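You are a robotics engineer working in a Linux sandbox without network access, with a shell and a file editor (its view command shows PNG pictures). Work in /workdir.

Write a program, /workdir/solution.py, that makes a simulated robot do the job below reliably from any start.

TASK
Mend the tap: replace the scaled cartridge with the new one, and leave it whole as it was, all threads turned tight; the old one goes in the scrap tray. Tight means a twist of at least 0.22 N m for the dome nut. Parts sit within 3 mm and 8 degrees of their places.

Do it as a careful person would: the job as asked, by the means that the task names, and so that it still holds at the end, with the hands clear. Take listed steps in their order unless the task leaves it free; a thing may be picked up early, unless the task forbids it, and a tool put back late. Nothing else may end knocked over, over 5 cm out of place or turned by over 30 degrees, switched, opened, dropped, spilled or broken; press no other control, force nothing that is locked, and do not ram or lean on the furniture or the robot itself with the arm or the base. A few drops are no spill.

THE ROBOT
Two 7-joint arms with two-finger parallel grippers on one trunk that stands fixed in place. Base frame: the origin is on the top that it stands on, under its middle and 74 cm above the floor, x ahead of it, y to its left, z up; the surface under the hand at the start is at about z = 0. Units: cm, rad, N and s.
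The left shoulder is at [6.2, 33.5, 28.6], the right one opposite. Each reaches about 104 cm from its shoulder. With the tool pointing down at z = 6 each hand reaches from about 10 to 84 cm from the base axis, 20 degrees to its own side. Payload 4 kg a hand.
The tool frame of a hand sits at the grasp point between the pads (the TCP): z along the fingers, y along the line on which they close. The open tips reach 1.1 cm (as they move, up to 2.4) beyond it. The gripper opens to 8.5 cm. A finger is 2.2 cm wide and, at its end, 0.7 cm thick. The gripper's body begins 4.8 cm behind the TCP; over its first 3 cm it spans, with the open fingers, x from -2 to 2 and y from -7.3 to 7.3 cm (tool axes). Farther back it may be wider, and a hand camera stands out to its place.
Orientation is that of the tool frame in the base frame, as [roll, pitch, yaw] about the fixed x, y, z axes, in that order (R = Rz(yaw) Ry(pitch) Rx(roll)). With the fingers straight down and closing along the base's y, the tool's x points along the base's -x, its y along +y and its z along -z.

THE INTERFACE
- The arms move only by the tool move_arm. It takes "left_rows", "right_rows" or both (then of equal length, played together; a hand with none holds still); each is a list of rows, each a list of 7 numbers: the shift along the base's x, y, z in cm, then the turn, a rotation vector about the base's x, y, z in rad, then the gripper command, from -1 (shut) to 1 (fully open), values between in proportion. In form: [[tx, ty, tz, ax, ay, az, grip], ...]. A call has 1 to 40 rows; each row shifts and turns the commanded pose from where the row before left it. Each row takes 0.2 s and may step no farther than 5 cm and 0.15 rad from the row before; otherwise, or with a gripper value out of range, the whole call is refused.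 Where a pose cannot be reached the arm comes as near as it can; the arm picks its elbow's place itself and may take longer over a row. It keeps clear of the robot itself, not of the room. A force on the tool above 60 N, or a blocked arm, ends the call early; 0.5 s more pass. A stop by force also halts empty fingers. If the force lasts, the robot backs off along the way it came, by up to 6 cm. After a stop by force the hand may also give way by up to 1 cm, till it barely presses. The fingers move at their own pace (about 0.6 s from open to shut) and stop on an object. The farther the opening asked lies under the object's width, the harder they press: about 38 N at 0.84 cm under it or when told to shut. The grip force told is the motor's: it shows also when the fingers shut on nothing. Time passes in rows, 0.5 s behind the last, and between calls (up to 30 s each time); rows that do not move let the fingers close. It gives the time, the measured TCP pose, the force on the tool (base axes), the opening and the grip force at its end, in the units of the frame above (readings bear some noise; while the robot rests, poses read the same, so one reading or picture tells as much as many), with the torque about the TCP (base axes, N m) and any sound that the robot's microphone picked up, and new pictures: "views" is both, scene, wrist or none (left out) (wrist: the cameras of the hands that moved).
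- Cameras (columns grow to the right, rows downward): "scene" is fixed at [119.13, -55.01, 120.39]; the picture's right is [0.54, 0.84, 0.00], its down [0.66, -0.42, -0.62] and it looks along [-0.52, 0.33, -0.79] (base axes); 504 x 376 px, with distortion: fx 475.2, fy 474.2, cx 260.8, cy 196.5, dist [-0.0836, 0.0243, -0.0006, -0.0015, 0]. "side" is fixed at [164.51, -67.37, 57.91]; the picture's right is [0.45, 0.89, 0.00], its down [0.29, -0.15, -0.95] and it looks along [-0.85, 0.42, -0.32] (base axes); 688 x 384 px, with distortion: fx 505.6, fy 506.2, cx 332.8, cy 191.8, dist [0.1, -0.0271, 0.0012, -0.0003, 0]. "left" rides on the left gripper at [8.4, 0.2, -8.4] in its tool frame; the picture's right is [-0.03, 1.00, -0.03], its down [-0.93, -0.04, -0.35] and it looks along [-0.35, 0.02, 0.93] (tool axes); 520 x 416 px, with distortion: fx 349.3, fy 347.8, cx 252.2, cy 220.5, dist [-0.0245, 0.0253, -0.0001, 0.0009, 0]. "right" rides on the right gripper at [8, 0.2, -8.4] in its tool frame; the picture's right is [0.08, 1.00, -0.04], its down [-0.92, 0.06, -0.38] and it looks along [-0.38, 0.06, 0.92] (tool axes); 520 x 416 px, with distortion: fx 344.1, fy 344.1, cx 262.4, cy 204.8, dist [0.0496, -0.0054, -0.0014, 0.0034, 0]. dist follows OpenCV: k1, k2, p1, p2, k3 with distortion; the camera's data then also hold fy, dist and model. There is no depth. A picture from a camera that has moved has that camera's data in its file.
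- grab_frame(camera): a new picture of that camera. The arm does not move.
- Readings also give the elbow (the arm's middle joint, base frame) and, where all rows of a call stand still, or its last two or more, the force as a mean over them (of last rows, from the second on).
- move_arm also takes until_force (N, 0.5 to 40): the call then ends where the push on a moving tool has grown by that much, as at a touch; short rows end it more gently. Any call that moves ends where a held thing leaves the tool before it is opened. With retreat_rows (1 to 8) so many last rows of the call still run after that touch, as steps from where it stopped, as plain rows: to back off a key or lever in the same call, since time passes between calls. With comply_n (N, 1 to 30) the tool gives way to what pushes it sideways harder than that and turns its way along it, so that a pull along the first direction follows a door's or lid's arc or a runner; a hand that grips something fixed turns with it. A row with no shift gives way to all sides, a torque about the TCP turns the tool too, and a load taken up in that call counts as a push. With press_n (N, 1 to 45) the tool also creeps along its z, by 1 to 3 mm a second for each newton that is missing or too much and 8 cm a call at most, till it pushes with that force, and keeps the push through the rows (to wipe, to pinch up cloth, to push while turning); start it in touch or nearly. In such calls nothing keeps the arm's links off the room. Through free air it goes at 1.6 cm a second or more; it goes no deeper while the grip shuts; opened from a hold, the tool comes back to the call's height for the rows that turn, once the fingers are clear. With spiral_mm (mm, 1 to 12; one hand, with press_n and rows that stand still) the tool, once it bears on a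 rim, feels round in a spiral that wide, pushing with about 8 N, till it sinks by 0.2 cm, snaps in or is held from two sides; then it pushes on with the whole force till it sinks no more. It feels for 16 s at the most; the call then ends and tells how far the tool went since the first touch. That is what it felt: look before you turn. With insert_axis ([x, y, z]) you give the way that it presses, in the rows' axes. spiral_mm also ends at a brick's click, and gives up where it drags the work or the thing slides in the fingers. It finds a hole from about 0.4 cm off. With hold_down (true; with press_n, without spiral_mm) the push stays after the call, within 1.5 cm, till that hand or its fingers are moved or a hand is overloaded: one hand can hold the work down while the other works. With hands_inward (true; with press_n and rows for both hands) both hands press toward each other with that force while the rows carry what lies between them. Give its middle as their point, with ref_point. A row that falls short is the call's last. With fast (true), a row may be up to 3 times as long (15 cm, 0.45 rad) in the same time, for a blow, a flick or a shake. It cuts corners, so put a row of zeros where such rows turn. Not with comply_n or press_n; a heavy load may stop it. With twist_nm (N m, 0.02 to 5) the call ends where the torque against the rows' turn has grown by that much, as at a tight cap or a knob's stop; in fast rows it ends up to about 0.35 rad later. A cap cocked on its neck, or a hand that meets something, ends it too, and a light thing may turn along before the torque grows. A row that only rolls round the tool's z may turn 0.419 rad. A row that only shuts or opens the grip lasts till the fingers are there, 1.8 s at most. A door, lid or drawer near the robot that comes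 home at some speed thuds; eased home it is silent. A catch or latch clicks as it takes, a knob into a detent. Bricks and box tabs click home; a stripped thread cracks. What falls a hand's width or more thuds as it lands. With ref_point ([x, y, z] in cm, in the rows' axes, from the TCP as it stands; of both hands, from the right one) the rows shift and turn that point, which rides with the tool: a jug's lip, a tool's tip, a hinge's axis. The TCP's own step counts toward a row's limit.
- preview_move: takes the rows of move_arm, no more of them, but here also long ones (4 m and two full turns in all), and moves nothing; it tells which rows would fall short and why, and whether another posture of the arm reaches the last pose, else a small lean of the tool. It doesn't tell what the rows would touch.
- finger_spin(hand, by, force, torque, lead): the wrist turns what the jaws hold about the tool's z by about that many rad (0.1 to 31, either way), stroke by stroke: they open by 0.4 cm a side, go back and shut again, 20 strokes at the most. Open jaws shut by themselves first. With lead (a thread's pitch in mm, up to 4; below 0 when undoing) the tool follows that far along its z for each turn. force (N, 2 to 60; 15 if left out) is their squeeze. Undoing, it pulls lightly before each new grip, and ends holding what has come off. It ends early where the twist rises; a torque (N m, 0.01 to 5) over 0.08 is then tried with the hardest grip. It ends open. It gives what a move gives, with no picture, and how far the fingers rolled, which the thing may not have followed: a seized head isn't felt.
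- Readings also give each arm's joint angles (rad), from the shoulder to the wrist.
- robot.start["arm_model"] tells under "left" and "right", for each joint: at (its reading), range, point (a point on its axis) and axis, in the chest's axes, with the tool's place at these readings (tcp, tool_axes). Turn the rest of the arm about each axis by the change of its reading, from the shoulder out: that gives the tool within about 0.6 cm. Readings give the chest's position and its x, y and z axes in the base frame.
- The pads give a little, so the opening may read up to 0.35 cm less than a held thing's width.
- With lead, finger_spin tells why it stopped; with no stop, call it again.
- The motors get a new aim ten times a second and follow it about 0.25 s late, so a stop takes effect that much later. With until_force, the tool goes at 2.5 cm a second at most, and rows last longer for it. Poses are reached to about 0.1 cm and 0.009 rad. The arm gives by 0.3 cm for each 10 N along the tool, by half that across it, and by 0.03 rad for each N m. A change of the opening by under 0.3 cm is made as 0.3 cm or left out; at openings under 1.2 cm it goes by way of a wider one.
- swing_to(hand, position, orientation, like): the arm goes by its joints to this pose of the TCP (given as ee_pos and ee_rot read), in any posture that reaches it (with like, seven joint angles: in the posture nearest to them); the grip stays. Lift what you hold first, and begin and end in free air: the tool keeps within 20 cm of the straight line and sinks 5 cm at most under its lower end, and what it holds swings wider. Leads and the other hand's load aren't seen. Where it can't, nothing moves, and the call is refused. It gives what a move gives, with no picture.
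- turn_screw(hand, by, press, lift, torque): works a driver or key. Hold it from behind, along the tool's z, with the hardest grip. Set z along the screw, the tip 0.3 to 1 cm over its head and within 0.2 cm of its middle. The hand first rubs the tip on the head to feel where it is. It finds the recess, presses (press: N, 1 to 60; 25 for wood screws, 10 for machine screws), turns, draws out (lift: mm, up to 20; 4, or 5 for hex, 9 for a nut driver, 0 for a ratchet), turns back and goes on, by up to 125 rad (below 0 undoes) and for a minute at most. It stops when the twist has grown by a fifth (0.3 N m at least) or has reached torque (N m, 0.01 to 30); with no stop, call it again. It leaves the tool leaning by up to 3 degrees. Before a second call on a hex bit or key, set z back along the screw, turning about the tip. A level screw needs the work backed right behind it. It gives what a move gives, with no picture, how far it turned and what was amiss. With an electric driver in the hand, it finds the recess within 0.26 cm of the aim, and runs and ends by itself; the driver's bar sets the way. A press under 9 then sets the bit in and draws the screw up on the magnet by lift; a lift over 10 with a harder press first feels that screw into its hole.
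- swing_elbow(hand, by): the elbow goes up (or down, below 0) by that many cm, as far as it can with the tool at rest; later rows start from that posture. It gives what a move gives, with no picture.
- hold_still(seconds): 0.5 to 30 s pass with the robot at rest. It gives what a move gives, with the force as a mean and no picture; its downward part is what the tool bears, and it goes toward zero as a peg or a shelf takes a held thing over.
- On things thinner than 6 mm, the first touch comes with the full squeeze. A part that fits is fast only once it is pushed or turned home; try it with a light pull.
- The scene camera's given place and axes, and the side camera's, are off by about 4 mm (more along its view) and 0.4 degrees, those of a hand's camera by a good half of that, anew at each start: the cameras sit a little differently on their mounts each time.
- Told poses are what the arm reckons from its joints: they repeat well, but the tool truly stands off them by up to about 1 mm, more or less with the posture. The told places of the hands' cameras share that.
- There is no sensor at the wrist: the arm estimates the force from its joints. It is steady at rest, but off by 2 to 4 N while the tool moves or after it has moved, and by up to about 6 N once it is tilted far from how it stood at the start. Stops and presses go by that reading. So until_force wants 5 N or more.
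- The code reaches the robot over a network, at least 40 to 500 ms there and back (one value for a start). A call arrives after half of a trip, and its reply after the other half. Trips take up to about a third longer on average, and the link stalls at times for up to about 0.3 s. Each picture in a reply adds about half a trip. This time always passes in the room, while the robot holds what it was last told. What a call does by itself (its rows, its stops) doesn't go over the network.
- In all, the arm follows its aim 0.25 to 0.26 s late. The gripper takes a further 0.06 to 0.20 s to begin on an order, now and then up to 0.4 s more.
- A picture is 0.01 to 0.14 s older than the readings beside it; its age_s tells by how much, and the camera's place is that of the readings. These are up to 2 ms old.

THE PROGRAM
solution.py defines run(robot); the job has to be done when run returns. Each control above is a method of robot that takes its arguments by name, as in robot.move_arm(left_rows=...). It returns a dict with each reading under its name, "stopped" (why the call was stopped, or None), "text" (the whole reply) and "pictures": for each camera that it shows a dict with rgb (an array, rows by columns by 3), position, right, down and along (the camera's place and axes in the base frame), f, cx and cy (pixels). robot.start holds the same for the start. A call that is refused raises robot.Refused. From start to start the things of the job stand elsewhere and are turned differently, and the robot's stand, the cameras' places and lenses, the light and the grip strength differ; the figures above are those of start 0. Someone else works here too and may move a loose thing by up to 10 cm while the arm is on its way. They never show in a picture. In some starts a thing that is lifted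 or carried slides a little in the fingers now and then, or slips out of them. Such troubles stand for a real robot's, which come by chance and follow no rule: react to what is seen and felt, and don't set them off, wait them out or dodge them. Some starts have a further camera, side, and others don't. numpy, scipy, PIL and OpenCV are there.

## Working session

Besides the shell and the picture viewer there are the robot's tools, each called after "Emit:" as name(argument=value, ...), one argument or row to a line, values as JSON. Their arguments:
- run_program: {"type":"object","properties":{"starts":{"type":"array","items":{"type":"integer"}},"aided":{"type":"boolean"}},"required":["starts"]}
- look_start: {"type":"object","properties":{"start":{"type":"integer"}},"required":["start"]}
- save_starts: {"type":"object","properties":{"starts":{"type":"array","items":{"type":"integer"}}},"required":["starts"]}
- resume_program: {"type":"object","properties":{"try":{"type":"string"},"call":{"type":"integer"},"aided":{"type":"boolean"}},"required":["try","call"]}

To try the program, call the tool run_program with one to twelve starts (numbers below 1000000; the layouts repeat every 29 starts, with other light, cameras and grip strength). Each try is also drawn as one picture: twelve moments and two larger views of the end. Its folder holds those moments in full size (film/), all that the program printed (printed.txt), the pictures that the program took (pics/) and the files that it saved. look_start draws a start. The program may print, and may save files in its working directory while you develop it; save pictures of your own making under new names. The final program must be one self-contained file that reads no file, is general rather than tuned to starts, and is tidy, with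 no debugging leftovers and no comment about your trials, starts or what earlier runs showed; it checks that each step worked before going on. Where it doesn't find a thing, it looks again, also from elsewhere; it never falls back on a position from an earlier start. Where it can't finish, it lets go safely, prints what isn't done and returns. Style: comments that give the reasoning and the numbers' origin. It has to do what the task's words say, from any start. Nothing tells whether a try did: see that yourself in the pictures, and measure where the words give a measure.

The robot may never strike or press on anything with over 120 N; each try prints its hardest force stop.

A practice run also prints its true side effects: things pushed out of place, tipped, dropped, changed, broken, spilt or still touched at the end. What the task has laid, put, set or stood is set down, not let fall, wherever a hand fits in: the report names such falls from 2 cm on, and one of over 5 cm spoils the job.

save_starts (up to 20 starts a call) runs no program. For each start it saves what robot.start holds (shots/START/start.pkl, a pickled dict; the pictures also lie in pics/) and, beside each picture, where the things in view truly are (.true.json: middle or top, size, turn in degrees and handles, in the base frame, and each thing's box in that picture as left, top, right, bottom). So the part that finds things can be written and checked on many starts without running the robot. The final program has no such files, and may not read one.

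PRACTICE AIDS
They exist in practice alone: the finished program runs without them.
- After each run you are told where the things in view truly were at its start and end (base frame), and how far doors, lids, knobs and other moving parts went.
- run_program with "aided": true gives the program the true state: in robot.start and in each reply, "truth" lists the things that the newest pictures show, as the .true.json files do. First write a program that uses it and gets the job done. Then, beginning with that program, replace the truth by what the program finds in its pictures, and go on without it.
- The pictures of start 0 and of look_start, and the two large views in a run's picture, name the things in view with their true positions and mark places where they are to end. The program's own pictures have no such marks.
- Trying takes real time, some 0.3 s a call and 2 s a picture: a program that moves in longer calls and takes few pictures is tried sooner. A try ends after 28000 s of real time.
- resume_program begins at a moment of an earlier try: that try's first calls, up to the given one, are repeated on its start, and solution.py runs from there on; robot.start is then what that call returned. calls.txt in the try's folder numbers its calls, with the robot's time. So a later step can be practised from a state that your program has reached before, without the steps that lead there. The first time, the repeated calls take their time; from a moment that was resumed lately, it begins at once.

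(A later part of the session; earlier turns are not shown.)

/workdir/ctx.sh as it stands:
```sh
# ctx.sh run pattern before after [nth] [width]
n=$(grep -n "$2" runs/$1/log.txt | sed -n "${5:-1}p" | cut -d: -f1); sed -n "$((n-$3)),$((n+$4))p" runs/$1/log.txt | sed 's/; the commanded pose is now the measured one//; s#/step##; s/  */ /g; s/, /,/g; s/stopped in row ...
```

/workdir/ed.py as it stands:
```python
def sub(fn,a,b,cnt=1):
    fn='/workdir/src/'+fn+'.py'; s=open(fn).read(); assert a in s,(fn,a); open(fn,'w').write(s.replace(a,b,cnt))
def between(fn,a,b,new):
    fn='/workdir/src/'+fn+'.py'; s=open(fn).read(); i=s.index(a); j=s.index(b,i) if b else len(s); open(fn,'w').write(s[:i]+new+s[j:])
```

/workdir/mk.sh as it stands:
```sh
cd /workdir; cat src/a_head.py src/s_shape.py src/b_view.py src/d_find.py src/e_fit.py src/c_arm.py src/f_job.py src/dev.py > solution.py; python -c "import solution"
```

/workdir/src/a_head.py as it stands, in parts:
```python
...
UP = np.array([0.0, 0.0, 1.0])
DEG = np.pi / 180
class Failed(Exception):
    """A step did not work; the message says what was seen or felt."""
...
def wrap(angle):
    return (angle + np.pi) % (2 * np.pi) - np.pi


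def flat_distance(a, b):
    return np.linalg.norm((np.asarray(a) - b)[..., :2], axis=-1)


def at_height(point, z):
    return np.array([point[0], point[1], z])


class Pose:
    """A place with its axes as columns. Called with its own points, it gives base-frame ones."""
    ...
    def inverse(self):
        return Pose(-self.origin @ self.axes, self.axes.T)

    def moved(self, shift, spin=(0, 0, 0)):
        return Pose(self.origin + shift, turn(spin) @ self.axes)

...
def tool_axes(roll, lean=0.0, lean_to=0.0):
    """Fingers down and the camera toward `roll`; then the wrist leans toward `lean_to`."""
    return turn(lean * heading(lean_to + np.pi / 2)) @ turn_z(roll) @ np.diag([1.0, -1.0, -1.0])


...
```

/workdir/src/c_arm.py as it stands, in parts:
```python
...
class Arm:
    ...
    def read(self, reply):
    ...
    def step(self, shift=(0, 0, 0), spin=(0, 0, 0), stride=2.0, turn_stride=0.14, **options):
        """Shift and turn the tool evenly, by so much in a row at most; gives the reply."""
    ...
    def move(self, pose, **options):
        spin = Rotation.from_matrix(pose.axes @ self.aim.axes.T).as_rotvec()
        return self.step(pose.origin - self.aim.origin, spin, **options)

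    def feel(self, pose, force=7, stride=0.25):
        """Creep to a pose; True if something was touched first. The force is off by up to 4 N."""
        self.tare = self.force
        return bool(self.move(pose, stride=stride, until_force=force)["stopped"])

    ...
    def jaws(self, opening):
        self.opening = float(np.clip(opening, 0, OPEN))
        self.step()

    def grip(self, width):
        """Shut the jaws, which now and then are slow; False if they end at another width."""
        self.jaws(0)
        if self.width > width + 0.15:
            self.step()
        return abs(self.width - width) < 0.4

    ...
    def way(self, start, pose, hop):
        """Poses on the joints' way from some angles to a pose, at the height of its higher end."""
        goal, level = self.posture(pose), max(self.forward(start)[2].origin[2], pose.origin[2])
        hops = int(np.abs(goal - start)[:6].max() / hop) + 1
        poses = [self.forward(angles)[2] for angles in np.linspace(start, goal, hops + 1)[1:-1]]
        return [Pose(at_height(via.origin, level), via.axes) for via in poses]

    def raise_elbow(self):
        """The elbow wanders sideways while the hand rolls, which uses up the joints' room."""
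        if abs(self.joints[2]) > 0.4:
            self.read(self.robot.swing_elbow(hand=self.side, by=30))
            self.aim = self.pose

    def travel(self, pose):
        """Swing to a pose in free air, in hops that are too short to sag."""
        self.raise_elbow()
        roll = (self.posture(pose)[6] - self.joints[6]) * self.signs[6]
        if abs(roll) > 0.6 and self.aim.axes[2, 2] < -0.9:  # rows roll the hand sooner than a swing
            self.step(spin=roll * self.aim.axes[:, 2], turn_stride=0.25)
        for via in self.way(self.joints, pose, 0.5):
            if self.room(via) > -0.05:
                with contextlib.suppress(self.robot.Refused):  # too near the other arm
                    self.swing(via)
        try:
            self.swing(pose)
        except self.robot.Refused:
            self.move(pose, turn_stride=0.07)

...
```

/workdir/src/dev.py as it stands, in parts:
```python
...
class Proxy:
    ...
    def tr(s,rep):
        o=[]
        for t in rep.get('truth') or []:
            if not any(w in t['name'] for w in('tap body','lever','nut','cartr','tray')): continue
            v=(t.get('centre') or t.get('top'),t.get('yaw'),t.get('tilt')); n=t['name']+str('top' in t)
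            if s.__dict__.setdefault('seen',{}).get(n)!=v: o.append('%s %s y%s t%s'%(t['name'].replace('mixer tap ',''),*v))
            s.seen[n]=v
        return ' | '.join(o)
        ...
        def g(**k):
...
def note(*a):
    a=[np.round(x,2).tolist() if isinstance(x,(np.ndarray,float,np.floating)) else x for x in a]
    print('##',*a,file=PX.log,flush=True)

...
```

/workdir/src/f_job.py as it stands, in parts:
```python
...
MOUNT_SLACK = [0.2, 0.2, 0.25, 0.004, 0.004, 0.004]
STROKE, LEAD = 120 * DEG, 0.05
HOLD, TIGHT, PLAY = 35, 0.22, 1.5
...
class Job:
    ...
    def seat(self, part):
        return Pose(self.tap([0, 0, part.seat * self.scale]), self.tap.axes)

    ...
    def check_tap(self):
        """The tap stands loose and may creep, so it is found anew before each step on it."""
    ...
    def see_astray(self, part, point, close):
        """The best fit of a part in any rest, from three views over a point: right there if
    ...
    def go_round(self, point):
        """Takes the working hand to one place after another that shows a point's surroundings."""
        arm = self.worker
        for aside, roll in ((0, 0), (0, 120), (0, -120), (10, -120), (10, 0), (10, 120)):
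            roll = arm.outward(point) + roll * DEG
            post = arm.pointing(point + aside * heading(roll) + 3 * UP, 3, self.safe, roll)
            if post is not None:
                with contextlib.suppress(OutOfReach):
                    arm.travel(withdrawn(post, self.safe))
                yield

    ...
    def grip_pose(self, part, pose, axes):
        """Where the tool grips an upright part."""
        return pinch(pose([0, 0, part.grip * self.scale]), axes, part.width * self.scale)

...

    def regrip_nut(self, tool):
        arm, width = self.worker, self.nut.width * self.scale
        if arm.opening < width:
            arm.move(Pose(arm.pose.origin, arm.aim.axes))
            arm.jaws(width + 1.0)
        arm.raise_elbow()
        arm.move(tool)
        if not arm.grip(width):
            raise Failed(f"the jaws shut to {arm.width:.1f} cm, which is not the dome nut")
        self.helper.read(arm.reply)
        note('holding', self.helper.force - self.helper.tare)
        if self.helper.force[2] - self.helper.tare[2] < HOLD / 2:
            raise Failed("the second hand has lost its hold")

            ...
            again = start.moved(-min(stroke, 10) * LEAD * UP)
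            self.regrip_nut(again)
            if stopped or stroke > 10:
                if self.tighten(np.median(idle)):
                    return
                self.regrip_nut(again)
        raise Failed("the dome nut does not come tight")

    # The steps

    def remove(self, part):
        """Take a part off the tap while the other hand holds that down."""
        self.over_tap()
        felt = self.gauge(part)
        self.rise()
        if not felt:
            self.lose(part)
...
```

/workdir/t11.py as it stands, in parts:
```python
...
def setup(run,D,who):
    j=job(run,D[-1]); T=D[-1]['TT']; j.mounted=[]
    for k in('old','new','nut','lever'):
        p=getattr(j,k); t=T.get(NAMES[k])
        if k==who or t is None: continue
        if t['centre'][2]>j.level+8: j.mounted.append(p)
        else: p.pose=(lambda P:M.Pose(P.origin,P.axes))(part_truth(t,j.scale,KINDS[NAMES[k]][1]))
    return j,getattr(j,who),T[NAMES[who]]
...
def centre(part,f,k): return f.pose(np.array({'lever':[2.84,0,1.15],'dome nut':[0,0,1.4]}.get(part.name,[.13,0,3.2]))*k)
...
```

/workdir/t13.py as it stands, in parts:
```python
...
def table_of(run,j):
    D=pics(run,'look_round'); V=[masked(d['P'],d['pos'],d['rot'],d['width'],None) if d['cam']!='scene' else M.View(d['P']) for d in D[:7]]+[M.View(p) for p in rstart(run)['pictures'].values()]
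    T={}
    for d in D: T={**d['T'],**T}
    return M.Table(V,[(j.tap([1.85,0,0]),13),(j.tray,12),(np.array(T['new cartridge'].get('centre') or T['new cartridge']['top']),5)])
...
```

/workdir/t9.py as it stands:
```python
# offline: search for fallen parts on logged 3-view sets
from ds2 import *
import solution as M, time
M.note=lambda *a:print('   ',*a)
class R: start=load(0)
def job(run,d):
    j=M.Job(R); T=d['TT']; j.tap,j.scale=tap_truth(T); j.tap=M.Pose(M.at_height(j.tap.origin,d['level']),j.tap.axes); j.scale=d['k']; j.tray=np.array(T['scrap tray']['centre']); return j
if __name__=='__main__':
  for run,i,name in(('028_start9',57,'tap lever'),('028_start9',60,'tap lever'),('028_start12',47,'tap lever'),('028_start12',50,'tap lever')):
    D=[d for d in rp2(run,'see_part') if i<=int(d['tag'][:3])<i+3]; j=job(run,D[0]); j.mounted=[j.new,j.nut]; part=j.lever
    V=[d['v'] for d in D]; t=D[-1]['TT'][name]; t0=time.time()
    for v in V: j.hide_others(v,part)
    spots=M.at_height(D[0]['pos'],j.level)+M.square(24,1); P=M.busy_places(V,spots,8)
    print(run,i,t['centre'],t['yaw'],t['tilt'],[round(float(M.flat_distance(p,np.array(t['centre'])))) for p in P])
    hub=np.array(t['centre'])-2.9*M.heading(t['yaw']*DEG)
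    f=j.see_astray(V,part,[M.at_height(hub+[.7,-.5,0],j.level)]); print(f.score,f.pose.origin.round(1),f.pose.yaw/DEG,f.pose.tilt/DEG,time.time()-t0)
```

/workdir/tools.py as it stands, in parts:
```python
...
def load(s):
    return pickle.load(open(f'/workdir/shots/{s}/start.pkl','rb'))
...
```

```bash
cd /workdir && sed -n 140,270p runs/033_start21/log.txt | sed 's/; the commanded pose is now the measured one//; s#/step##; s/  */ /g; s/, /,/g; s/stopped in row/STOP/' | cut -c1-175 | grep -v "regrip_nut/\(move\|jaws\)\|travel/\|holding"
```

```text
120 239.7 grip/jaws l [30.19,-17.52,11.97] roll 135.4 F [-0.7,2.0,-1.3] T -0.02 w 5.33 g 72 
121 240.6 regrip_nut/grip l [30.19,-17.52,11.96] roll 135.4 F [2.7,2.1,-0.4] T -0.01 w 5.33 g 71 
122 244.2 remove/unscrew l [30.25,-17.75,11.99] roll -104.5 F [0.4,-4.7,-1.0] T -0.02 w 5.33 g 71 [1.3,0.8,0.4,1.4,-0.3,1.1,0.9] 
## undo 2 0.03
126 251.8 grip/jaws l [30.21,-17.59,12.0] roll 135.5 F [-0.6,-3.6,-0.2] T 0.02 w 5.25 g 71 
127 255.4 remove/unscrew l [30.26,-17.69,12.07] roll -104.5 F [1.7,-6.4,-2.8] T 0.17 w 5.25 g 71 [1.3,0.8,0.4,1.4,-0.3,1.1,0.9] 
## undo 3 0.07
131 262.8 grip/jaws l [30.18,-17.56,12.12] roll 135.4 F [-0.9,-0.6,-0.3] T 0.03 w 5.29 g 71 
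132 266.5 remove/unscrew l [30.26,-17.72,12.15] roll -104.5 F [2.4,-3.9,-1.4] T -0.1 w 5.29 g 71 [1.3,0.8,0.3,1.4,-0.3,1.1,0.9] 
## undo 4 0.03
136 274.0 grip/jaws l [30.19,-17.57,12.13] roll 135.3 F [0.2,0.3,-2.7] T 0.12 w 5.33 g 71 
137 274.9 regrip_nut/grip l [30.19,-17.57,12.13] roll 135.3 F [0.3,0.4,-2.8] T 0.12 w 5.33 g 72 
138 278.5 remove/unscrew l [30.27,-17.71,12.19] roll -104.3 F [3.3,-6.6,-7.4] T 0.12 w 5.33 g 72 [1.3,0.8,0.3,1.3,-0.3,1.1,0.9] 
## undo 5 0.06
142 285.8 grip/jaws l [30.19,-17.55,12.23] roll 135.4 F [-0.2,0.9,0.8] T 0.04 w 5.25 g 71 
143 289.5 remove/unscrew l [30.26,-17.73,12.31] roll -104.6 F [2.8,-6.1,-8.0] T 0.01 w 5.25 g 71 [1.3,0.8,0.3,1.3,-0.3,1.1,0.9] 
## undo 6 0.08
147 297.1 grip/jaws l [30.17,-17.54,12.22] roll 135.6 F [-0.2,0.0,-2.5] T 0.2 w 5.29 g 72 
148 300.7 remove/unscrew l [30.24,-17.74,12.28] roll -104.3 F [1.7,-5.1,-6.5] T -0.12 w 5.29 g 72 [1.3,0.8,0.3,1.3,-0.3,1.1,0.9] 
## undo 7 0.06
152 308.0 grip/jaws l [30.22,-17.56,12.29] roll 135.5 F [2.3,-2.5,-0.3] T 0.08 w 5.33 g 71 
153 308.9 regrip_nut/grip l [30.22,-17.56,12.29] roll 135.5 F [2.2,-2.4,-0.3] T 0.08 w 5.33 g 71 
154 312.5 remove/unscrew l [30.21,-17.62,12.7] roll -104.2 F [2.2,-3.9,-2.5] T 0.11 w 5.33 g 71 [1.3,0.8,0.4,1.4,-0.3,1.1,0.9] 
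## undo 8 0.41
155 314.0 feel/move l [30.28,-17.49,13.68] roll -104.3 F [-0.7,0.2,-3.3] T 0.05 w 5.33 g 70 {'until_force': 7} 
156 316.1 take_off/remove l [30.22,-17.52,17.67] roll -104.4 F [0.0,0.7,-2.3] T 0.04 w 1.66 g 3 ['STOP 8 (left hand): the held thing left the tool']
## TROUBLE take the dome nut off the left arm was stopped: STOP 8 (left hand): the held thing left the tool
157 316.9 let_go/move l [30.22,-17.54,17.67] roll -104.4 F [0.1,0.3,-2.0] T 0.04 w 0.0 g 38 
158 318.0 rise/move l [30.2,-17.5,20.66] roll -104.4 F [1.1,0.8,-2.9] T 0.08 w 0.0 g 39 
159 319.4 let_tap_go/move r [32.93,-22.88,5.36] roll -63.0 F [-0.3,1.4,0.4] T -0.08 w 0.0 g 58 
160 321.6 let_tap_go/move r [36.32,-29.92,15.61] roll -63.2 F [0.4,1.0,1.5] T 0.08 w 0.0 g 57 
161 324.1 let_tap_go/move r [36.4,-29.93,32.75] roll -63.2 F [-0.2,-0.3,0.5] T -0.06 w 0.0 g 58 
165 331.7 over_tap/travel l [30.23,-17.48,20.5] roll 42.3 F [1.3,0.8,-1.5] T 0.16 w 0.0 g 39 [1.6,0.8,1.0,1.2,-0.7,1.4,-1.4] 
168 PIC 021_recover-over_tap-check_tap dome nut [30.3,-17.6,11.4] y38.0 t0 | scaled cartridge [30.3,-17.4,11.2] y86.0 t1
## tap 0.81 moved [-0.05,0.02,0.0] err [-0.06,-0.02,0.09] -0.1
169 337.8 gauge/jaws l [30.23,-17.61,20.62] roll 32.4 F [-1.1,0.5,-2.7] T 0.1 w 2.89 g 0 
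170 338.7 gauge/move l [30.23,-17.61,20.61] roll 32.4 F [-1.0,0.6,-2.7] T 0.1 w 2.89 g 0 
171 344.2 feel/move l [30.2,-17.55,15.28] roll 32.4 F [0.7,-0.3,-0.3] T 0.11 w 2.89 g 0 {'until_force': 7} 
## gauge dome nut 0.53
172 345.6 rise/move l [30.23,-17.63,20.61] roll 32.4 F [0.8,1.1,-4.7] T 0.04 w 2.89 g 0 
174 PIC 022_remove-over_tap-check_tap 
## tap 1.07 moved [0.13,-0.02,0.0] err [0.07,-0.04,0.09] 0.1
175 347.7 gauge/jaws l [30.24,-17.63,20.62] roll 32.4 F [0.8,1.0,-4.7] T 0.04 w 2.89 g 0 
176 348.6 gauge/move l [30.33,-17.59,20.62] roll 32.4 F [0.5,0.9,-4.2] T 0.05 w 2.89 g 0 
177 353.9 feel/move l [30.36,-17.65,15.3] roll 32.4 F [0.5,1.8,-0.1] T -0.03 w 2.89 g 0 {'until_force': 7} 
## gauge dome nut 0.55
178 355.4 rise/move l [30.37,-17.57,20.63] roll 32.4 F [0.0,-0.3,-2.2] T 0.07 w 2.89 g 0 
## hold 210 0 0.12 [6.46,9.65,8.93,23.14]
179 356.5 hold_tap/jaws r [21.99,-60.69,40.04] roll -60.1 F [1.0,1.3,1.2] T -0.04 w 0.0 g 57 
180 357.8 hold_tap/travel r [21.99,-60.7,40.01] roll -96.0 F [1.5,1.1,1.4] T -0.05 w 0.0 g 57 
183 363.9 hold_tap/move r [36.37,-29.86,15.84] roll -63.6 F [0.0,0.7,1.4] T 0.18 w 0.0 g 57 
184 364.8 remove/hold_tap/swing r [36.36,-29.87,15.89] roll -63.6 F [0.0,0.7,1.6] T 0.17 w 0.0 g 58 [-0.4,0.7,0.0,1.8,-0.5,1.4,-0.4] 
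185 PIC 023_remove-hold_tap-check_tap 
## tap 1.05 moved [-0.02,0.01,0.0] err [0.06,-0.03,0.09] 0.1
186 370.9 feel/move r [32.81,-22.78,5.57] roll -63.6 F [0.7,0.3,1.1] T 0.29 w 0.0 g 58 {'until_force': 12} 
187 372.8 feel/move r [32.87,-22.82,4.88] roll -63.6 F [1.6,0.4,1.2] T 0.26 w 0.0 g 57 {'until_force': 7} 
## touch [-0.01,-0.01,0.18]
188 374.1 hold_tap/bear r [32.87,-22.83,4.86] roll -63.5 F [1.6,-1.2,16.6] T 0.25 w 0.0 g 62 
189 375.2 hold_tap/bear r [32.88,-22.85,4.84] roll -63.5 F [-0.9,-2.0,29.0] T 0.16 w 0.0 g 62 
190 376.1 remove/hold_tap r [32.89,-22.85,4.84] roll -63.4 F [-0.9,-2.3,31.5] T 0.15 w 0.0 g 62 {'press_n': 35} 
191 377.3 open_for/jaws l [30.35,-17.56,20.63] roll 32.4 F [-0.1,-0.2,-2.3] T 0.08 w 6.7 g 0 
192 382.1 over_tap/travel l [30.42,-17.49,20.63] roll 135.6 F [-1.2,1.9,-2.6] T 0.21 w 6.7 g 0 [0.6,0.9,-1.1,1.2,0.8,1.5,2.3] 
196 PIC 024_remove-over_tap-check_tap 
## tap 1.09 moved [-0.06,0.03,0.0] err [-0.0,-0.01,0.09] 0.1
197 389.6 take/move l [30.25,-17.6,15.57] roll 135.4 F [0.2,0.7,-2.2] T 0.1 w 6.7 g 0 
198 392.9 feel/move l [30.28,-17.54,12.44] roll 135.4 F [0.4,0.8,-1.3] T 0.0 w 6.7 g 0 {'until_force': 7} 
199 394.6 grip/jaws l [30.24,-17.58,12.47] roll 135.6 F [0.7,0.2,-1.8] T 0.0 w 5.29 g 71 
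200 398.6 remove/unscrew l [30.16,-16.01,12.65] roll -106.3 F [2.4,7.5,0.6] T 0.08 w 0.0 g 57 [1.4,0.8,0.5,1.4,-0.4,1.1,1.0] ['STOP 15 (left hand): the held thing left the too
## TROUBLE take the dome nut off the left arm was stopped: STOP 15 (left hand): the held thing left the tool
201 399.4 let_go/move l [30.16,-16.02,12.65] roll -106.2 F [3.1,7.1,-2.1] T 0.05 w 0.0 g 57 
202 401.3 rise/move l [29.97,-16.52,20.58] roll -106.8 F [-0.1,2.3,-3.3] T 0.08 w 0.0 g 58 
203 402.7 let_tap_go/move r [32.94,-22.84,5.43] roll -63.6 F [0.7,0.1,-0.7] T 0.07 w 0.0 g 57 
204 404.8 let_tap_go/move r [36.38,-29.86,15.67] roll -63.8 F [1.1,1.4,-0.1] T 0.23 w 0.0 g 58 
205 407.2 let_tap_go/move r [36.34,-29.93,32.84] roll -63.9 F [0.9,0.6,0.6] T 0.18 w 0.0 g 57 
210 416.7 over_tap/travel l [29.99,-16.53,20.53] roll 41.2 F [-0.3,0.4,-2.7] T 0.13 w 0.0 g 58 [1.6,0.8,0.9,1.3,-0.6,1.4,-1.4] 
213 PIC 025_recover-over_tap-check_tap body [27.9,-17.7,5.0] y118.0 t0 | dome nut [28.8,-19.4,11.4] y26.0 t0 | tap lever [13.4,-13.4,0.5] y-1.0 t0 | scaled cartridge [28.7,-19
## tap 0.88 moved [-1.46,-1.88,0.0] err [-0.04,-0.02,0.09] -0.5
214 424.5 gauge/jaws l [30.24,-17.57,20.57] roll 32.5 F [0.4,0.5,-0.6] T 0.08 w 2.89 g 0 
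215 425.6 gauge/move l [28.79,-19.5,20.59] roll 32.6 F [1.5,-0.2,-2.4] T 0.13 w 2.89 g 0 
216 431.2 feel/move l [28.79,-19.45,15.27] roll 32.6 F [-1.5,0.4,-0.7] T 0.25 w 2.89 g 1 {'until_force': 7} 
## gauge dome nut 0.52
217 432.7 rise/move l [28.82,-19.5,20.65] roll 32.5 F [-0.5,-0.5,-2.0] T -0.04 w 2.89 g 0 
219 PIC 026_remove-over_tap-check_tap 
## tap 1.05 moved [0.01,0.02,0.0] err [-0.03,0.01,0.09] -0.4
220 434.8 gauge/jaws l [28.79,-19.51,20.61] roll 30.8 F [0.2,1.5,-3.5] T 0.0 w 2.89 g 0 
221 435.6 gauge/move l [28.79,-19.51,20.61] roll 30.8 F [0.2,1.6,-3.5] T -0.01 w 2.89 g 0 
222 441.2 feel/move l [28.8,-19.47,15.26] roll 30.8 F [1.6,0.4,0.3] T 0.17 w 2.89 g 0 {'until_force': 7} 
## gauge dome nut 0.51
```

```bash
cd /workdir && cat t11.py | head -50; echo ------; cat t13.py; echo -----; cat t14.py; nproc; ls runs/033_start13/*.pkl | sed -n 8,60p | xargs -n1 basename | tr '\n' ' '
```

```text
# candidates (true and false) for fallen parts on logged 3-view sets -> /tmp/cands_<run>.pkl
from t9 import *
import pickle, sys
from multiprocessing import Pool
M.note=lambda *a:None
NAMES={'lever':'tap lever','nut':'dome nut','new':'new cartridge','old':'scaled cartridge'}
def setup(run,D,who):
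    j=job(run,D[-1]); T=D[-1]['TT']; j.mounted=[]
    for k in('old','new','nut','lever'):
        p=getattr(j,k); t=T.get(NAMES[k])
        if k==who or t is None: continue
        if t['centre'][2]>j.level+8: j.mounted.append(p)
        else: p.pose=(lambda P:M.Pose(P.origin,P.axes))(part_truth(t,j.scale,KINDS[NAMES[k]][1]))
    return j,getattr(j,who),T[NAMES[who]]
def sets(run):
    D=list(rp2(run,'three_views'))+(list(rp2(run,'see_part')) if run[:3]=='028' else [])
    if run=='028_start9': D=[d for d in D if 57<=int(d['tag'][:3])<63]
    if run=='028_start12': D=[d for d in D if 47<=int(d['tag'][:3])<53]
    return [D[i:i+3] for i in range(0,len(D)-2,3)]
def centre(part,f,k): return f.pose(np.array({'lever':[2.84,0,1.15],'dome nut':[0,0,1.4]}.get(part.name,[.13,0,3.2]))*k)
def work(a):
    run,n,who=a; D=sets(run)[n]; j,part,t=setup(run,D,who); V=[d['v'] for d in D]; out=[]
    for v in V:
        j.hide(v,j.tap_shape()[2:],j.tap)
        for o in j.parts:
            if o.pose is not None: j.hide(v,o.shape,o.pose)
    mid=M.at_height(D[0]['pos'],j.level); tray=M.at_height(j.tray,j.level+.4)
    slab=j.tap(j.scale*np.array(list(M.itertools.product((-5,-1,2,5.5,9),(-3.5,0,3.5),[2.9]))))
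    P=[p for p in list(slab)+list(tray+M.square(4,4)) if M.flat_distance(p,mid)<12]
    W=[M.copy.copy(v) for v in V] if hasattr(M,'copy') else [__import__('copy').deepcopy(v) for v in V]
    for v in W: j.hide_others(v,part)
    P+=M.busy_places(W,mid+M.square(16,1),6)
    for p in P:
        for r,rest in enumerate(part.rests):
            f=M.best_fit(j.match(V,part,[p],*rest,[0.3,0.3,0.1,0.1,0.1,0.1]))
            if f: out.append(dict(r=r,o=f.pose.origin,R=f.pose.axes,s=f.score,err=np.linalg.norm(centre(part,f,j.scale)-t['centre']),t=t))
    return a,out
if __name__=='__main__':
    A=[(run,n,who) for run,who,ns in(('030_start18','lever',range(4)),('030_start28','lever',range(8)),('028_start9','lever',range(2)),('028_start12','lever',range(2)),('030_start16','new',range(6))) for n in ns]
    t0=time.time(); R=Pool(2).map(work,A,1); pickle.dump(R,open('/tmp/cands.pkl','wb')); print(time.time()-t0)
    for a,out in R: print(a,[(c['r'],round(c['s'],2),round(c['err'],1)) for c in sorted(out,key=lambda c:-c['s'])[:4]])
------
# offline: see_astray + grip choice on logged sets
from t11 import *
import mock
def table_of(run,j):
    D=pics(run,'look_round'); V=[masked(d['P'],d['pos'],d['rot'],d['width'],None) if d['cam']!='scene' else M.View(d['P']) for d in D[:7]]+[M.View(p) for p in rstart(run)['pictures'].values()]
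    T={}
    for d in D: T={**d['T'],**T}
    return M.Table(V,[(j.tap([1.85,0,0]),13),(j.tray,12),(np.array(T['new cartridge'].get('centre') or T['new cartridge']['top']),5)])
def work(a):
    run,n,who=a; D=sets(run)[n]; j,part,t=setup(run,D,who); V=iter([d['v'] for d in D]); j.table=table_of(run,j)
    j.look=lambda:next(V); j.go_round=lambda p:range(3); t0=time.time()
    f=j.see_astray(part,np.array(D[0]['pos']),False); s=f'{a} trust {j.trust(f):.2f} err {np.linalg.norm(centre(part,f,j.scale)-t["centre"]):.1f} tilt {f.pose.tilt/DEG:.0f}/{t["tilt"]} {time.time()-t0:.0f}s'
    part.pose=f.pose; j.worker,j.helper=j.arms if D[0]['cam']=='left' else j.arms[::-1]; j.helper.aim=j.helper.resting
    out=[]; M.note=lambda *a:out.append([np.round(x,1).tolist() if not isinstance(x,str) else x for x in a[2:]])
    try: j.retrieve(part)
    except M.Failed as e: out.append(e)
    except AttributeError: pass
    return s+str(out)
if __name__=='__main__':
    A=eval(sys.argv[1]); A=[(run,n,who) for run,who,ns in A for n in ns]
    print('\n'.join(Pool(2).map(work,A,1)))
-----
# offline: grips / drags / parking for random fallen poses in logged layouts
from t13 import *
from mock import Mock
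def trial(a):
    run,seed=a; rng=np.random.default_rng(seed); n=int(run.split('start')[1])
    d=list(rp2(run,'check_tap'))[0]; j0=job(run,d); j=M.Job(Mock(n)); j.tap,j.scale,j.tray=M.Pose(j0.tap.origin,j0.tap.axes),j0.scale,j0.tray; j.table=table_of(run,j)
    j.new.pose=M.Pose(M.at_height(d['TT']['new cartridge']['centre'],j.level),np.eye(3)); j.share_out(); j.helper.travel(j.helper.resting)
    j.worker.aim=M.Pose(M.at_height(j.tap.origin,j.safe),M.tool_axes(j.averted(j.worker))); j.hold=j.holding_pose(); res=[]; home=j.new.pose
    for i in range(6):
        part=[j.lever,j.lever,j.nut,j.new][rng.integers(4)]; j.lever.pose=j.nut.pose=None; j.new.pose=home
        while True:
            r=rng.integers(len(part.rests)); spot=j.tap([rng.uniform(-14,18),rng.uniform(-14,14),0]); P=M.standing(part.shape,j.scale,spot,M.turn_z(rng.uniform(0,6.3))@part.rests[r][0])
            X=j.tap.inverse()(P(np.vstack([p for p,_ in part.shape]+[[[4,0,2]]]*(part is j.lever))*j.scale))/j.scale; o=(np.abs(X[:,:2]-[1.85,0])-[8.85,5.6]).max(1).min()
            if 0<o<(1.5 if i%2 else 9) and j.table.bare_radius(spot)[0]>-3: break
        part.pose=P; part.astray=True; s=f'{part.name[:3]}{P.tilt/DEG:.0f} o{o:.1f}:'; t0=time.time()
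        for step in range(5):
            g=j.astray_grip(part)
            if g is None:
                out=[]; M.note=lambda *a:out.append(a)
                try: j.drag_clear(part)
                except M.Failed as e:
                    if not out: s+=' NODRAG'; break
                part.pose=part.pose.moved(out[0][2]); s+=' drag'; continue
            tool,w,spin=g; j.worker.swing(j.lifted(tool)); part.held=tool.inverse()*part.pose; part.pose=None
            pl=j.parking(part,M.turn(spin)@j.rest(part)) or j.parking(part,j.rest(part))
            if pl is None: s+=' NOPARK'; break
            part.pose=j.placing(part,*pl)*part.held; s+=f' {part.pose.tilt/DEG:.0f}'
            if part.pose.tilt<55*DEG: break
        part.held=None; res.append(s+f' {time.time()-t0:.0f}s')
    return run[4:]+' '+' | '.join(res)
if __name__=='__main__':
    M.note=lambda *a:None
    print('\n'.join(Pool(2).map(trial,[(r,i) for i,r in enumerate(sys.argv[1:])],1)))
2
007_attempt-survey-measure_tap.pkl 008_attempt-survey-measure_tap.pkl 009_attempt-survey-measure_tap.pkl 010_attempt-survey-measure_tap.pkl 011_attempt-survey-measure_tap.pkl 012_attempt-survey-measure_tap.pkl 013_remove-over_tap-check_tap.pkl 014_remove-hold_tap-check_tap.pkl 015_attempt-remove-check_tap.pkl 016_attempt-remove.pkl 017_.pkl 018_.pkl 019_recover-over_tap-check_tap.pkl 020_find-search-see_astray.pkl 021_find-search-see_astray.pkl 022_find-search-see_astray.pkl 023_find-search-see_astray.pkl 024_find-search-see_astray.pkl 025_find-search-see_astray.pkl 026_find-search-see_astray.pkl 027_find-search-see_astray.pkl 028_find-search-see_astray.pkl 029_find-search-see_astray.pkl 030_find-search-see_astray.pkl 031_find-search-see_astray.pkl 032_find-search-see_astray.pkl 033_find-search-see_astray.pkl 034_find-search-see_astray.pkl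 035_find-search-see_astray.pkl 036_find-search-see_astray.pkl 037_find-search-see_astray.pkl 038_find-search-see_astray.pkl 039_find-search-see_astray.pkl 040_find-search-see_astray.pkl 041_recover-over_tap-check_tap.pkl 042_find-search-see_astray.pkl 043_find-search-see_astray.pkl 044_find-search-see_astray.pkl 045_recover-over_tap-check_tap.pkl 046_find-search-see_astray.pkl 047_find-search-see_astray.pkl 048_find-search-see_astray.pkl 049_recover-over_tap-check_tap.pkl 050_fetch-find-see_part.pkl 051_attempt-fetch-see_part.pkl 052_attempt-fetch-see_part.pkl 053_.pkl 054_.pkl 055_recover-over_tap-check_tap.pkl 056_find-search-see_astray.pkl 057_find-search-see_astray.pkl 058_find-search-see_astray.pkl 059_find-search-see_astray.pkl 
```

```bash
cd /workdir && cp -r src src_v5b && cat > /tmp/e1.py <<'EOF'
import sys; sys.path.insert(0,'/workdir')
from ed import *
between('f_job','    def regrip_nut(self, tool):','    # The steps','''    def loosen_grip(self):
        arm, width = self.worker, self.nut.width * self.scale
        if arm.opening < width:
            arm.move(Pose(arm.pose.origin, arm.aim.axes))
            arm.jaws(width + 1.0)

    def regrip_nut(self, tool):
        arm = self.worker
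        self.loosen_grip()
        arm.raise_elbow()
        arm.move(tool)
        if not arm.grip(self.nut.width * self.scale):
            raise Failed(f"the jaws shut to {arm.width:.1f} cm, which is not the dome nut")
        self.helper.read(arm.reply)
        note('holding', self.helper.force - self.helper.tare)
        if self.helper.force[2] - self.helper.tare[2] < HOLD / 2:
            raise Failed("the second hand has lost its hold")

    def unscrew(self):
        """Toward the thread's end each stroke also draws up by 0.4 cm, which the thread holds
        (7 N) till the nut is free. A nut that jams there must not turn the tap."""
        def comes_free():
            return not arm.feel(arm.aim.moved(1.0 * UP)) and arm.width > nut.width * self.scale - 0.4

        arm, nut = self.worker, self.nut
        start = arm.aim
        if nut.proud > THREAD - 0.15 and comes_free():
            return
        for stroke in range(1, 16):
            before = arm.pose.origin[2]
            if stroke > 4 or nut.proud > THREAD / 2:
                arm.step(0.4 * UP, STROKE * UP, twist_nm=0.5)
            else:
                arm.step(LEAD * UP, STROKE * UP)
            note('undo', stroke, arm.pose.origin[2] - before)
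            if arm.pose.origin[2] - before > 0.25 and comes_free():
                return
            self.regrip_nut(start.moved(stroke * LEAD * UP))
        raise Failed("the dome nut does not come free")

    def tighten(self, idle):
        """Turn on by small steps; True once the twist is surely enough. Readings under load
        scatter by up to 0.27 N m, so the mean of the last few must clear twice its error."""
        arm, twists = self.worker, []
        axis, yaw = arm.pose.origin, self.tap.yaw
        for count in range(1, 31):
            # Holding the nut in its place keeps the tap from swivelling round the other hand.
            arm.step(0.7 * (axis - arm.pose.origin), (-0.3 if twists and twists[-1] > 0.55 else -3) * DEG * UP)
            twists.append(arm.twist - idle)
            if any(np.mean(twists[-last:]) > TIGHT + 0.55 / np.sqrt(last) for last in range(4, count + 1)):
                note('tighten', idle, np.array(twists))
                return True
            if count % 4 == 0:
                self.check_tap()
                # Held down, the tap itself takes more than twice the twist asked for.
                if wrap(yaw - self.tap.yaw) > 4 * DEG:
                    note('tighten turns', idle, np.array(twists))
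                    return True
        note('tighten weak', idle, np.array(twists))
        return np.mean(twists) > TIGHT  # the pads slip, so this is all that they can give

    def screw_on(self, roll):
        arm, nut = self.worker, self.nut
        # A fresh grip on the tap's axis: the nut may have slid in the fingers on its way.
        self.loosen_grip()
        self.check_tap()
        start = self.grip_pose(nut, self.seat(nut).moved(THREAD * UP), tool_axes(roll))
        self.regrip_nut(start)
        idle = [arm.twist]  # what is read while the nut runs freely
        for stroke in range(1, 17):
            arm.step(-0.3 * UP)  # 5 N keep the nut on its thread
            # A stop takes 0.25 s, so the strokes slow down where the thread (3 turns) may end.
            stopped = arm.step(-LEAD * UP, -STROKE * UP, turn_stride=0.14 if stroke < 8 else 0.07,
                               twist_nm=0.5)["stopped"]
            note('do up', stroke, arm.pose.origin - start.origin)
            if not stopped:
                idle.append(arm.twist)
            again = start.moved(-min(stroke, 10) * LEAD * UP)
            self.regrip_nut(again)
            if stopped or stroke > 10:
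                if self.tighten(np.median(idle)):
                    return
                self.regrip_nut(again)
        raise Failed("the dome nut does not come tight")

''')
sub('f_job','STROKE, LEAD = 120 * DEG, 0.05','STROKE, LEAD, THREAD = 120 * DEG, 0.05, 0.55')
sub('c_arm','''            self.step(spin=roll * self.aim.axes[:, 2], turn_stride=0.25)''','''            with contextlib.suppress(OutOfReach):
                self.step(spin=roll * self.aim.axes[:, 2], turn_stride=0.25)''')
EOF
python /tmp/e1.py; sh mk.sh
grep -h "## put_on dome\|## do up 1 \|## tighten" runs/033_start{9,10,12,18,26,27}/log.txt | cut -c1-150; sh ctx.sh 033_start27 "## tighten" 30 3 1 | grep -v "regrip\|jaws"
```

```text
## put_on dome nut 0.6
## put_on dome nut 0.6
## do up 1 [-0.03, 0.01, -0.08]
## tighten 0.1 [0.38, 0.98, 0.91, 0.43]
## put_on dome nut 1.3
## put_on dome nut 0.69
## do up 1 [0.01, -0.1, -0.04]
## tighten 0.05 [0.32, 0.32, 0.25, 0.38, 0.94, 0.16, 0.58]
## put_on dome nut 0.75
## put_on dome nut 0.75
## do up 1 [0.11, -0.09, -0.07]
## tighten 0.1 [0.2, 0.17, 1.02, 0.89]
## put_on dome nut 0.85
## put_on dome nut 0.85
## do up 1 [0.24, -0.23, -0.02]
## put_on dome nut 0.99
## put_on dome nut 0.83
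## do up 1 [0.0, -0.11, -0.04]
## tighten 0.1 [0.08, 0.06, 0.22, 0.0, 0.66, 0.01, 0.68, 0.5, 0.4, 0.46]
## put_on dome nut 0.63
## put_on dome nut 0.63
## do up 1 [0.01, -0.05, -0.02]
## tighten -0.15 [0.82, 0.76, 0.4, 0.9]
## put_on dome nut 0.81
## put_on dome nut 0.81
## do up 1 [-0.01, 0.16, 0.14]
## tighten weak -0.14 [0.71, -0.46, -0.29, 0.86, 0.17, 0.93]
## holding [2.5,0.4,34.1]
399 837.9 fit_nut/screw_on l [22.76,-16.95,13.28] roll -111.4 F [3.4,0.5,4.8] T -0.29 w 5.12 g 65 
400 844.7 fit_nut/screw_on l [22.7,-16.69,13.13] roll 128.7 F [0.2,5.2,9.5] T -0.28 w 5.12 g 65 [1.0,0.7,-0.4,1.5,0.3,1.0,2.6] {'twist_nm': 0.5} 
## do up 10 [0.07,0.29,-0.43]
## holding [1.7,0.1,33.7]
405 855.2 fit_nut/screw_on l [22.74,-16.95,13.19] roll -111.3 F [5.0,0.0,5.8] T -0.16 w 5.24 g 64 
406 862.2 fit_nut/screw_on l [22.71,-16.81,13.0] roll 129.1 F [-0.3,1.0,5.6] T -0.29 w 5.24 g 65 [1.0,0.7,-0.4,1.5,0.3,1.0,2.5] {'twist_nm': 0.5} 
## do up 11 [0.08,0.17,-0.56]
## holding [-0.8,-2.4,34.5]
412 873.2 screw_on/tighten l [22.65,-16.94,13.05] roll -113.9 F [-1.3,2.6,1.6] T 0.57 w 5.24 g 65 
413 874.4 screw_on/tighten l [22.62,-16.92,12.97] roll -114.7 F [1.9,-3.8,1.6] T -0.6 w 5.24 g 65 
414 875.5 screw_on/tighten l [22.64,-16.87,12.92] roll -117.1 F [3.7,-1.1,0.6] T -0.43 w 5.24 g 65 
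415 876.6 screw_on/tighten l [22.74,-16.83,12.88] roll -120.0 F [1.9,4.9,-6.0] T 0.72 w 5.24 g 65 
416 877.7 screw_on/tighten l [22.74,-16.85,12.85] roll -120.6 F [-0.7,6.3,-5.8] T 0.03 w 5.24 g 64 
417 878.9 screw_on/tighten l [22.81,-16.78,12.85] roll -123.3 F [3.6,5.6,-13.5] T 0.79 w 5.24 g 64 
418 PIC 044_screw_on-tighten-check_tap body [23.0,-14.7,5.7] y87.0 t0 | new cartridge [23.0,-16.5,11.8] y92.0 t0 | dome nut [22.9,-16.7,11.5] y133.0 t0
## load dome nut 0.33 0.47 seen [0.0,0.0,0.0] [0,0,0] true [-0.11,-0.02,0.3] [0,0,105] 0
## tap 0.95 moved [0.21,0.44,0.0] err [0.01,0.2,0.28] -0.3
## tighten weak -0.14 [0.71,-0.46,-0.29,0.86,0.17,0.93]
420 885.8 rise/move l [22.56,-17.22,21.29] roll -124.1 F [-0.6,-0.3,0.8] T -0.39 w 6.57 g 0 
421 887.4 let_tap_go/move r [25.32,-22.0,5.8] roll -60.1 F [-1.7,-0.1,-1.3] T -0.28 w 0.0 g 52 
```

```bash
cd /workdir && python - <<'EOF'
from ed import *
sub('f_job','''        arm, twists = self.worker, []
        axis, yaw''','''        arm, twists = self.worker, []
        self.check_tap()
        axis, yaw''')
EOF
sh mk.sh; cat t9.py | head -30; cat ds2.py; for r in runs/032_* runs/033_*; do n=$(grep -c "## guess" $r/log.txt); [ $n -gt 0 ] && echo $r $n $(ls $r | grep -c "see_astray\|three_views"); done
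```

```text
# offline: search for fallen parts on logged 3-view sets
from ds2 import *
import solution as M, time
M.note=lambda *a:print('   ',*a)
class R: start=load(0)
def job(run,d):
    j=M.Job(R); T=d['TT']; j.tap,j.scale=tap_truth(T); j.tap=M.Pose(M.at_height(j.tap.origin,d['level']),j.tap.axes); j.scale=d['k']; j.tray=np.array(T['scrap tray']['centre']); return j
if __name__=='__main__':
  for run,i,name in(('028_start9',57,'tap lever'),('028_start9',60,'tap lever'),('028_start12',47,'tap lever'),('028_start12',50,'tap lever')):
    D=[d for d in rp2(run,'see_part') if i<=int(d['tag'][:3])<i+3]; j=job(run,D[0]); j.mounted=[j.new,j.nut]; part=j.lever
    V=[d['v'] for d in D]; t=D[-1]['TT'][name]; t0=time.time()
    for v in V: j.hide_others(v,part)
    spots=M.at_height(D[0]['pos'],j.level)+M.square(24,1); P=M.busy_places(V,spots,8)
    print(run,i,t['centre'],t['yaw'],t['tilt'],[round(float(M.flat_distance(p,np.array(t['centre'])))) for p in P])
    hub=np.array(t['centre'])-2.9*M.heading(t['yaw']*DEG)
    f=j.see_astray(V,part,[M.at_height(hub+[.7,-.5,0],j.level)]); print(f.score,f.pose.origin.round(1),f.pose.yaw/DEG,f.pose.tilt/DEG,time.time()-t0)
# pictures of runs >=026 with the program's own calibration (from the log)
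from ds import *
import re
def calib_of(run):
    l=[x for x in open(f'/workdir/runs/{run}/log.txt') if x.startswith('## measure')]
    if not l: return None
    m=re.findall(r'\[[^\]]*\]|-?[0-9.]+',l[0].split('] ',1)[1]); o,yaw,k,a,b=[eval(x) for x in m]
    return o[2],k/100,np.r_[a,np.array(b)*DEG]
def rp2(run,pat=''):
    c=calib_of(run)
    if c is None: return
    T={}; cam=None
    for d in pics(run):
        T={**T,**{t['name']:t for t in d['truth'] or [] if 'centre' in t}}; d['TT']=T
        if 'measure_tap' in d['tag']:
            if cam and int(d['tag'][:3])>25: return
            cam=d['cam']
        if pat in d['tag'] and cam and d['cam']!='scene':
            d['v']=masked(d['P'],d['pos'],d['rot'],d['width'],c[2] if d['cam']==cam else None); d['level'],d['k']=c[:2]; d['run']=run; yield d
KINDS={'new cartridge':(CARTRIDGE,'cart'),'scaled cartridge':(CARTRIDGE,'cart'),'dome nut':(NUT,'nut'),'tap lever':(LEVER,'lever')}
def nearest(d):
    n=min((n for n in KINDS if n in d['TT']),key=lambda n:np.linalg.norm((np.array(d['TT'][n]['centre'])-d['pos'])*[1,1,.3])); return n,part_truth(d['TT'][n],d['k'],KINDS[n][1])
R26=['026_start%d'%i for i in (0,1,2,3,4,5,7,12,15,17,19)]
runs/032_start0 8 48
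runs/032_start1 23 137
runs/032_start10 8 48
runs/032_start11 6 36
runs/032_start19 10 60
runs/032_start22 10 60
runs/032_start24 15 81
runs/032_start3 15 87
runs/032_start4 7 42
runs/032_start6 11 66
runs/032_start7 6 36
runs/032_start8 11 66
runs/033_start1 15 78
runs/033_start13 12 48
runs/033_start18 1 3
runs/033_start23 13 51
runs/033_start5 14 57
runs/033_start7 22 123
runs/033_start9 2 6
```

```bash
cd /workdir && grep -h "## guess\|## search\|PIC.*see_astray" runs/033_start13/log.txt | cut -c1-140 | head -34
```

```text
102 PIC 020_find-search-see_astray 
106 PIC 021_find-search-see_astray 
111 PIC 022_find-search-see_astray 
## guess lever (np.float64(0.31), array([45.9, 23.3,  4.9]))
115 PIC 023_find-search-see_astray 
119 PIC 024_find-search-see_astray 
124 PIC 025_find-search-see_astray 
## search (np.float64(0.2), array([46.4, 24.4,  4.2]), -179, 89) MISS 12.1 true [53.9, 17.2, 2.8] y-83.0 t47
127 PIC 026_find-search-see_astray 
131 PIC 027_find-search-see_astray 
136 PIC 028_find-search-see_astray 
## guess lever (np.float64(0.35), array([46.8, 20.5,  4.4]))
## search (np.float64(0.35), array([46.8, 20.5,  4.4]), -175, 92) MISS 11.1 true [53.9, 17.2, 2.8] y-83.0 t47
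140 PIC 029_find-search-see_astray 
144 PIC 030_find-search-see_astray 
149 PIC 031_find-search-see_astray 
## guess lever (np.float64(0.35), array([65.3, 21.3,  1.8]))
153 PIC 032_find-search-see_astray 
156 PIC 033_find-search-see_astray 
161 PIC 034_find-search-see_astray 
## search (np.float64(0.01), array([67.4, 21.2,  1. ]), -15, 91) MISS 16.4 true [53.9, 17.2, 2.8] y-83.0 t47
165 PIC 035_find-search-see_astray 
169 PIC 036_find-search-see_astray 
174 PIC 037_find-search-see_astray 
## guess lever (np.float64(0.34), array([46.8, 20.3,  4.5]))
177 PIC 038_find-search-see_astray 
181 PIC 039_find-search-see_astray 
186 PIC 040_find-search-see_astray 
## search (np.float64(0.33), array([47.7, 20.4,  4.4]), -176, 90) MISS 10.2 true [53.9, 17.2, 2.8] y-83.0 t47
197 PIC 042_find-search-see_astray 
201 PIC 043_find-search-see_astray 
206 PIC 044_find-search-see_astray 
## guess lever (np.float64(0.36), array([47.8, 20.4,  4.4]))
## search (np.float64(0.36), array([47.8, 20.4,  4.4]), -176, 91) MISS 10.1 true [53.9, 17.2, 2.8] y-83.0 t47
```

```bash
cd /workdir && cat > t15.py <<'EOF'
# offline: best true / best false trust on every logged 'guess' set.  t15.py out.pkl filter
from t13 import *
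import glob, re
WHO={'lever':'lever','dome':'nut','new':'new','old':'old'}
def guess_sets(run):
    out=[]; P=[]
    for l in open(f'runs/{run}/log.txt'):
        if ' PIC ' in l: P.append(l.split()[2])
        if l.startswith('## guess'): out.append((run,tuple(P[-3:]),WHO[l.split()[2]]))
    return out
CACHE={}
def work(a):
    run,tags,who=a
    if run not in CACHE: CACHE.clear(); CACHE[run]={d['tag']:d for d in rp2(run,'search')}
    D=[CACHE[run].get(t) for t in tags]
    if None in D: return None
    j,part,t=setup(run,D,who); V=iter([d['v'] for d in D]); j.table=CACHE.get('t') or table_of(run,j); CACHE['t']=j.table
    j.look=lambda:next(V); j.go_round=lambda p:range(3); t0=time.time(); F=[]; tr=j.trust
    j.trust=lambda f:(F.append((tr(f),np.linalg.norm(centre(part,f,j.scale)-t['centre']),f.pose.tilt/DEG,(j.tap.inverse()(f.pose.origin)/j.scale).round(1),f.score,f.closure)),tr(f))[1]
    j.see_astray(part,M.at_height(D[0]['pos'],j.level),False); F.sort(key=lambda f:-f[0])
    good=[f for f in F if f[1]<1.6 and abs(f[2]-t['tilt'])<25]; bad=[f for f in F if f[1]>3]
    return dict(a=(run,tags[0][:3],who),far=float(M.flat_distance(np.array(t['centre']),np.array(D[0]['pos']))),t=t,good=good[:1],bad=bad[:1],best=F[:1],dt=time.time()-t0)
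def show(R):
    for r in R:
        if r: print(*r['a'],'far%.0f'%r['far'],'z%.1f'%r['t']['centre'][2],'t%s'%r['t']['tilt'],'GOOD',*['%.2f'%g[0] for g in r['good']],'BAD',*['%.2f t%.0f %s'%(g[0],g[2],g[3]) for g in r['bad']],'' if r['best']==r['good'] or r['best']==r['bad'] else 'MID %.2f'%r['best'][0][0])
if __name__=='__main__':
    A=[a for r in sorted(glob.glob('runs/03[2-9]_*')) for a in guess_sets(r[5:])]
    A=[a for a in A if eval(sys.argv[2])]; print(len(A)); t0=time.time()
    R=Pool(2).map(work,A,2); pickle.dump(R,open(sys.argv[1],'wb')); print(time.time()-t0)
EOF
sed -i "s/'' if r\['best'\]==r\['good'\] or r\['best'\]==r\['bad'\] else/'' if any(r['best'][0] is x for x in r['good']+r['bad']) else/" t15.py
OMP_NUM_THREADS=1 timeout 570 python t15.py /tmp/a0.pkl "a[2]=='lever' and a[0] in ('033_start13','033_start1','033_start5','033_start23')" && python -c "
from t15 import *; show(pickle.load(open('/tmp/a0.pkl','rb')))"
```

```text
35
```

```bash
cd /workdir && pkill -f t15.py; cat > /tmp/p.py <<'EOF'
import sys; sys.path.insert(0,'/workdir')
from t15 import *
import cProfile,pstats
a=guess_sets('033_start13')[0]
cProfile.run('r=work(a)','/tmp/prof'); show([r]); print(r['dt'])
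pstats.Stats('/tmp/prof').sort_stats('tottime').print_stats(8)
EOF
OMP_NUM_THREADS=1 timeout 300 python /tmp/p.py | grep -v "^$" | cut -c1-150
```

```text
033_start13 020 lever far2 z2.8 t47 GOOD BAD 0.33 t178 [2.9 0.6 5.1] 
55.509355306625366
Mon Jan  4 13:23:53 2027    /tmp/prof
         9515401 function calls (9515342 primitive calls) in 56.637 seconds
   Ordered by: internal time
   List reduced from 365 to 8 due to restriction <8>
   ncalls  tottime  percall  cumtime  percall filename:lineno(function)
   120324    9.779    0.000   11.649    0.000 b_view:28(project)
    13920    6.782    0.000   25.199    0.002 /workdir/solution.py:378(outline)
    61563    6.442    0.000    6.442    0.000 {erode}
   263130    6.342    0.000    6.342    0.000 {method 'astype' of 'numpy.ndarray' objects}
   141985    4.276    0.000    4.276    0.000 {method 'reduce' of 'numpy.ufunc' objects}
    76719    4.123    0.000    4.123    0.000 {remap}
      120    3.441    0.029   49.646    0.414 /workdir/solution.py:477(scan)
    35184    2.431    0.000    9.637    0.000 /workdir/solution.py:486(<genexpr>)
```

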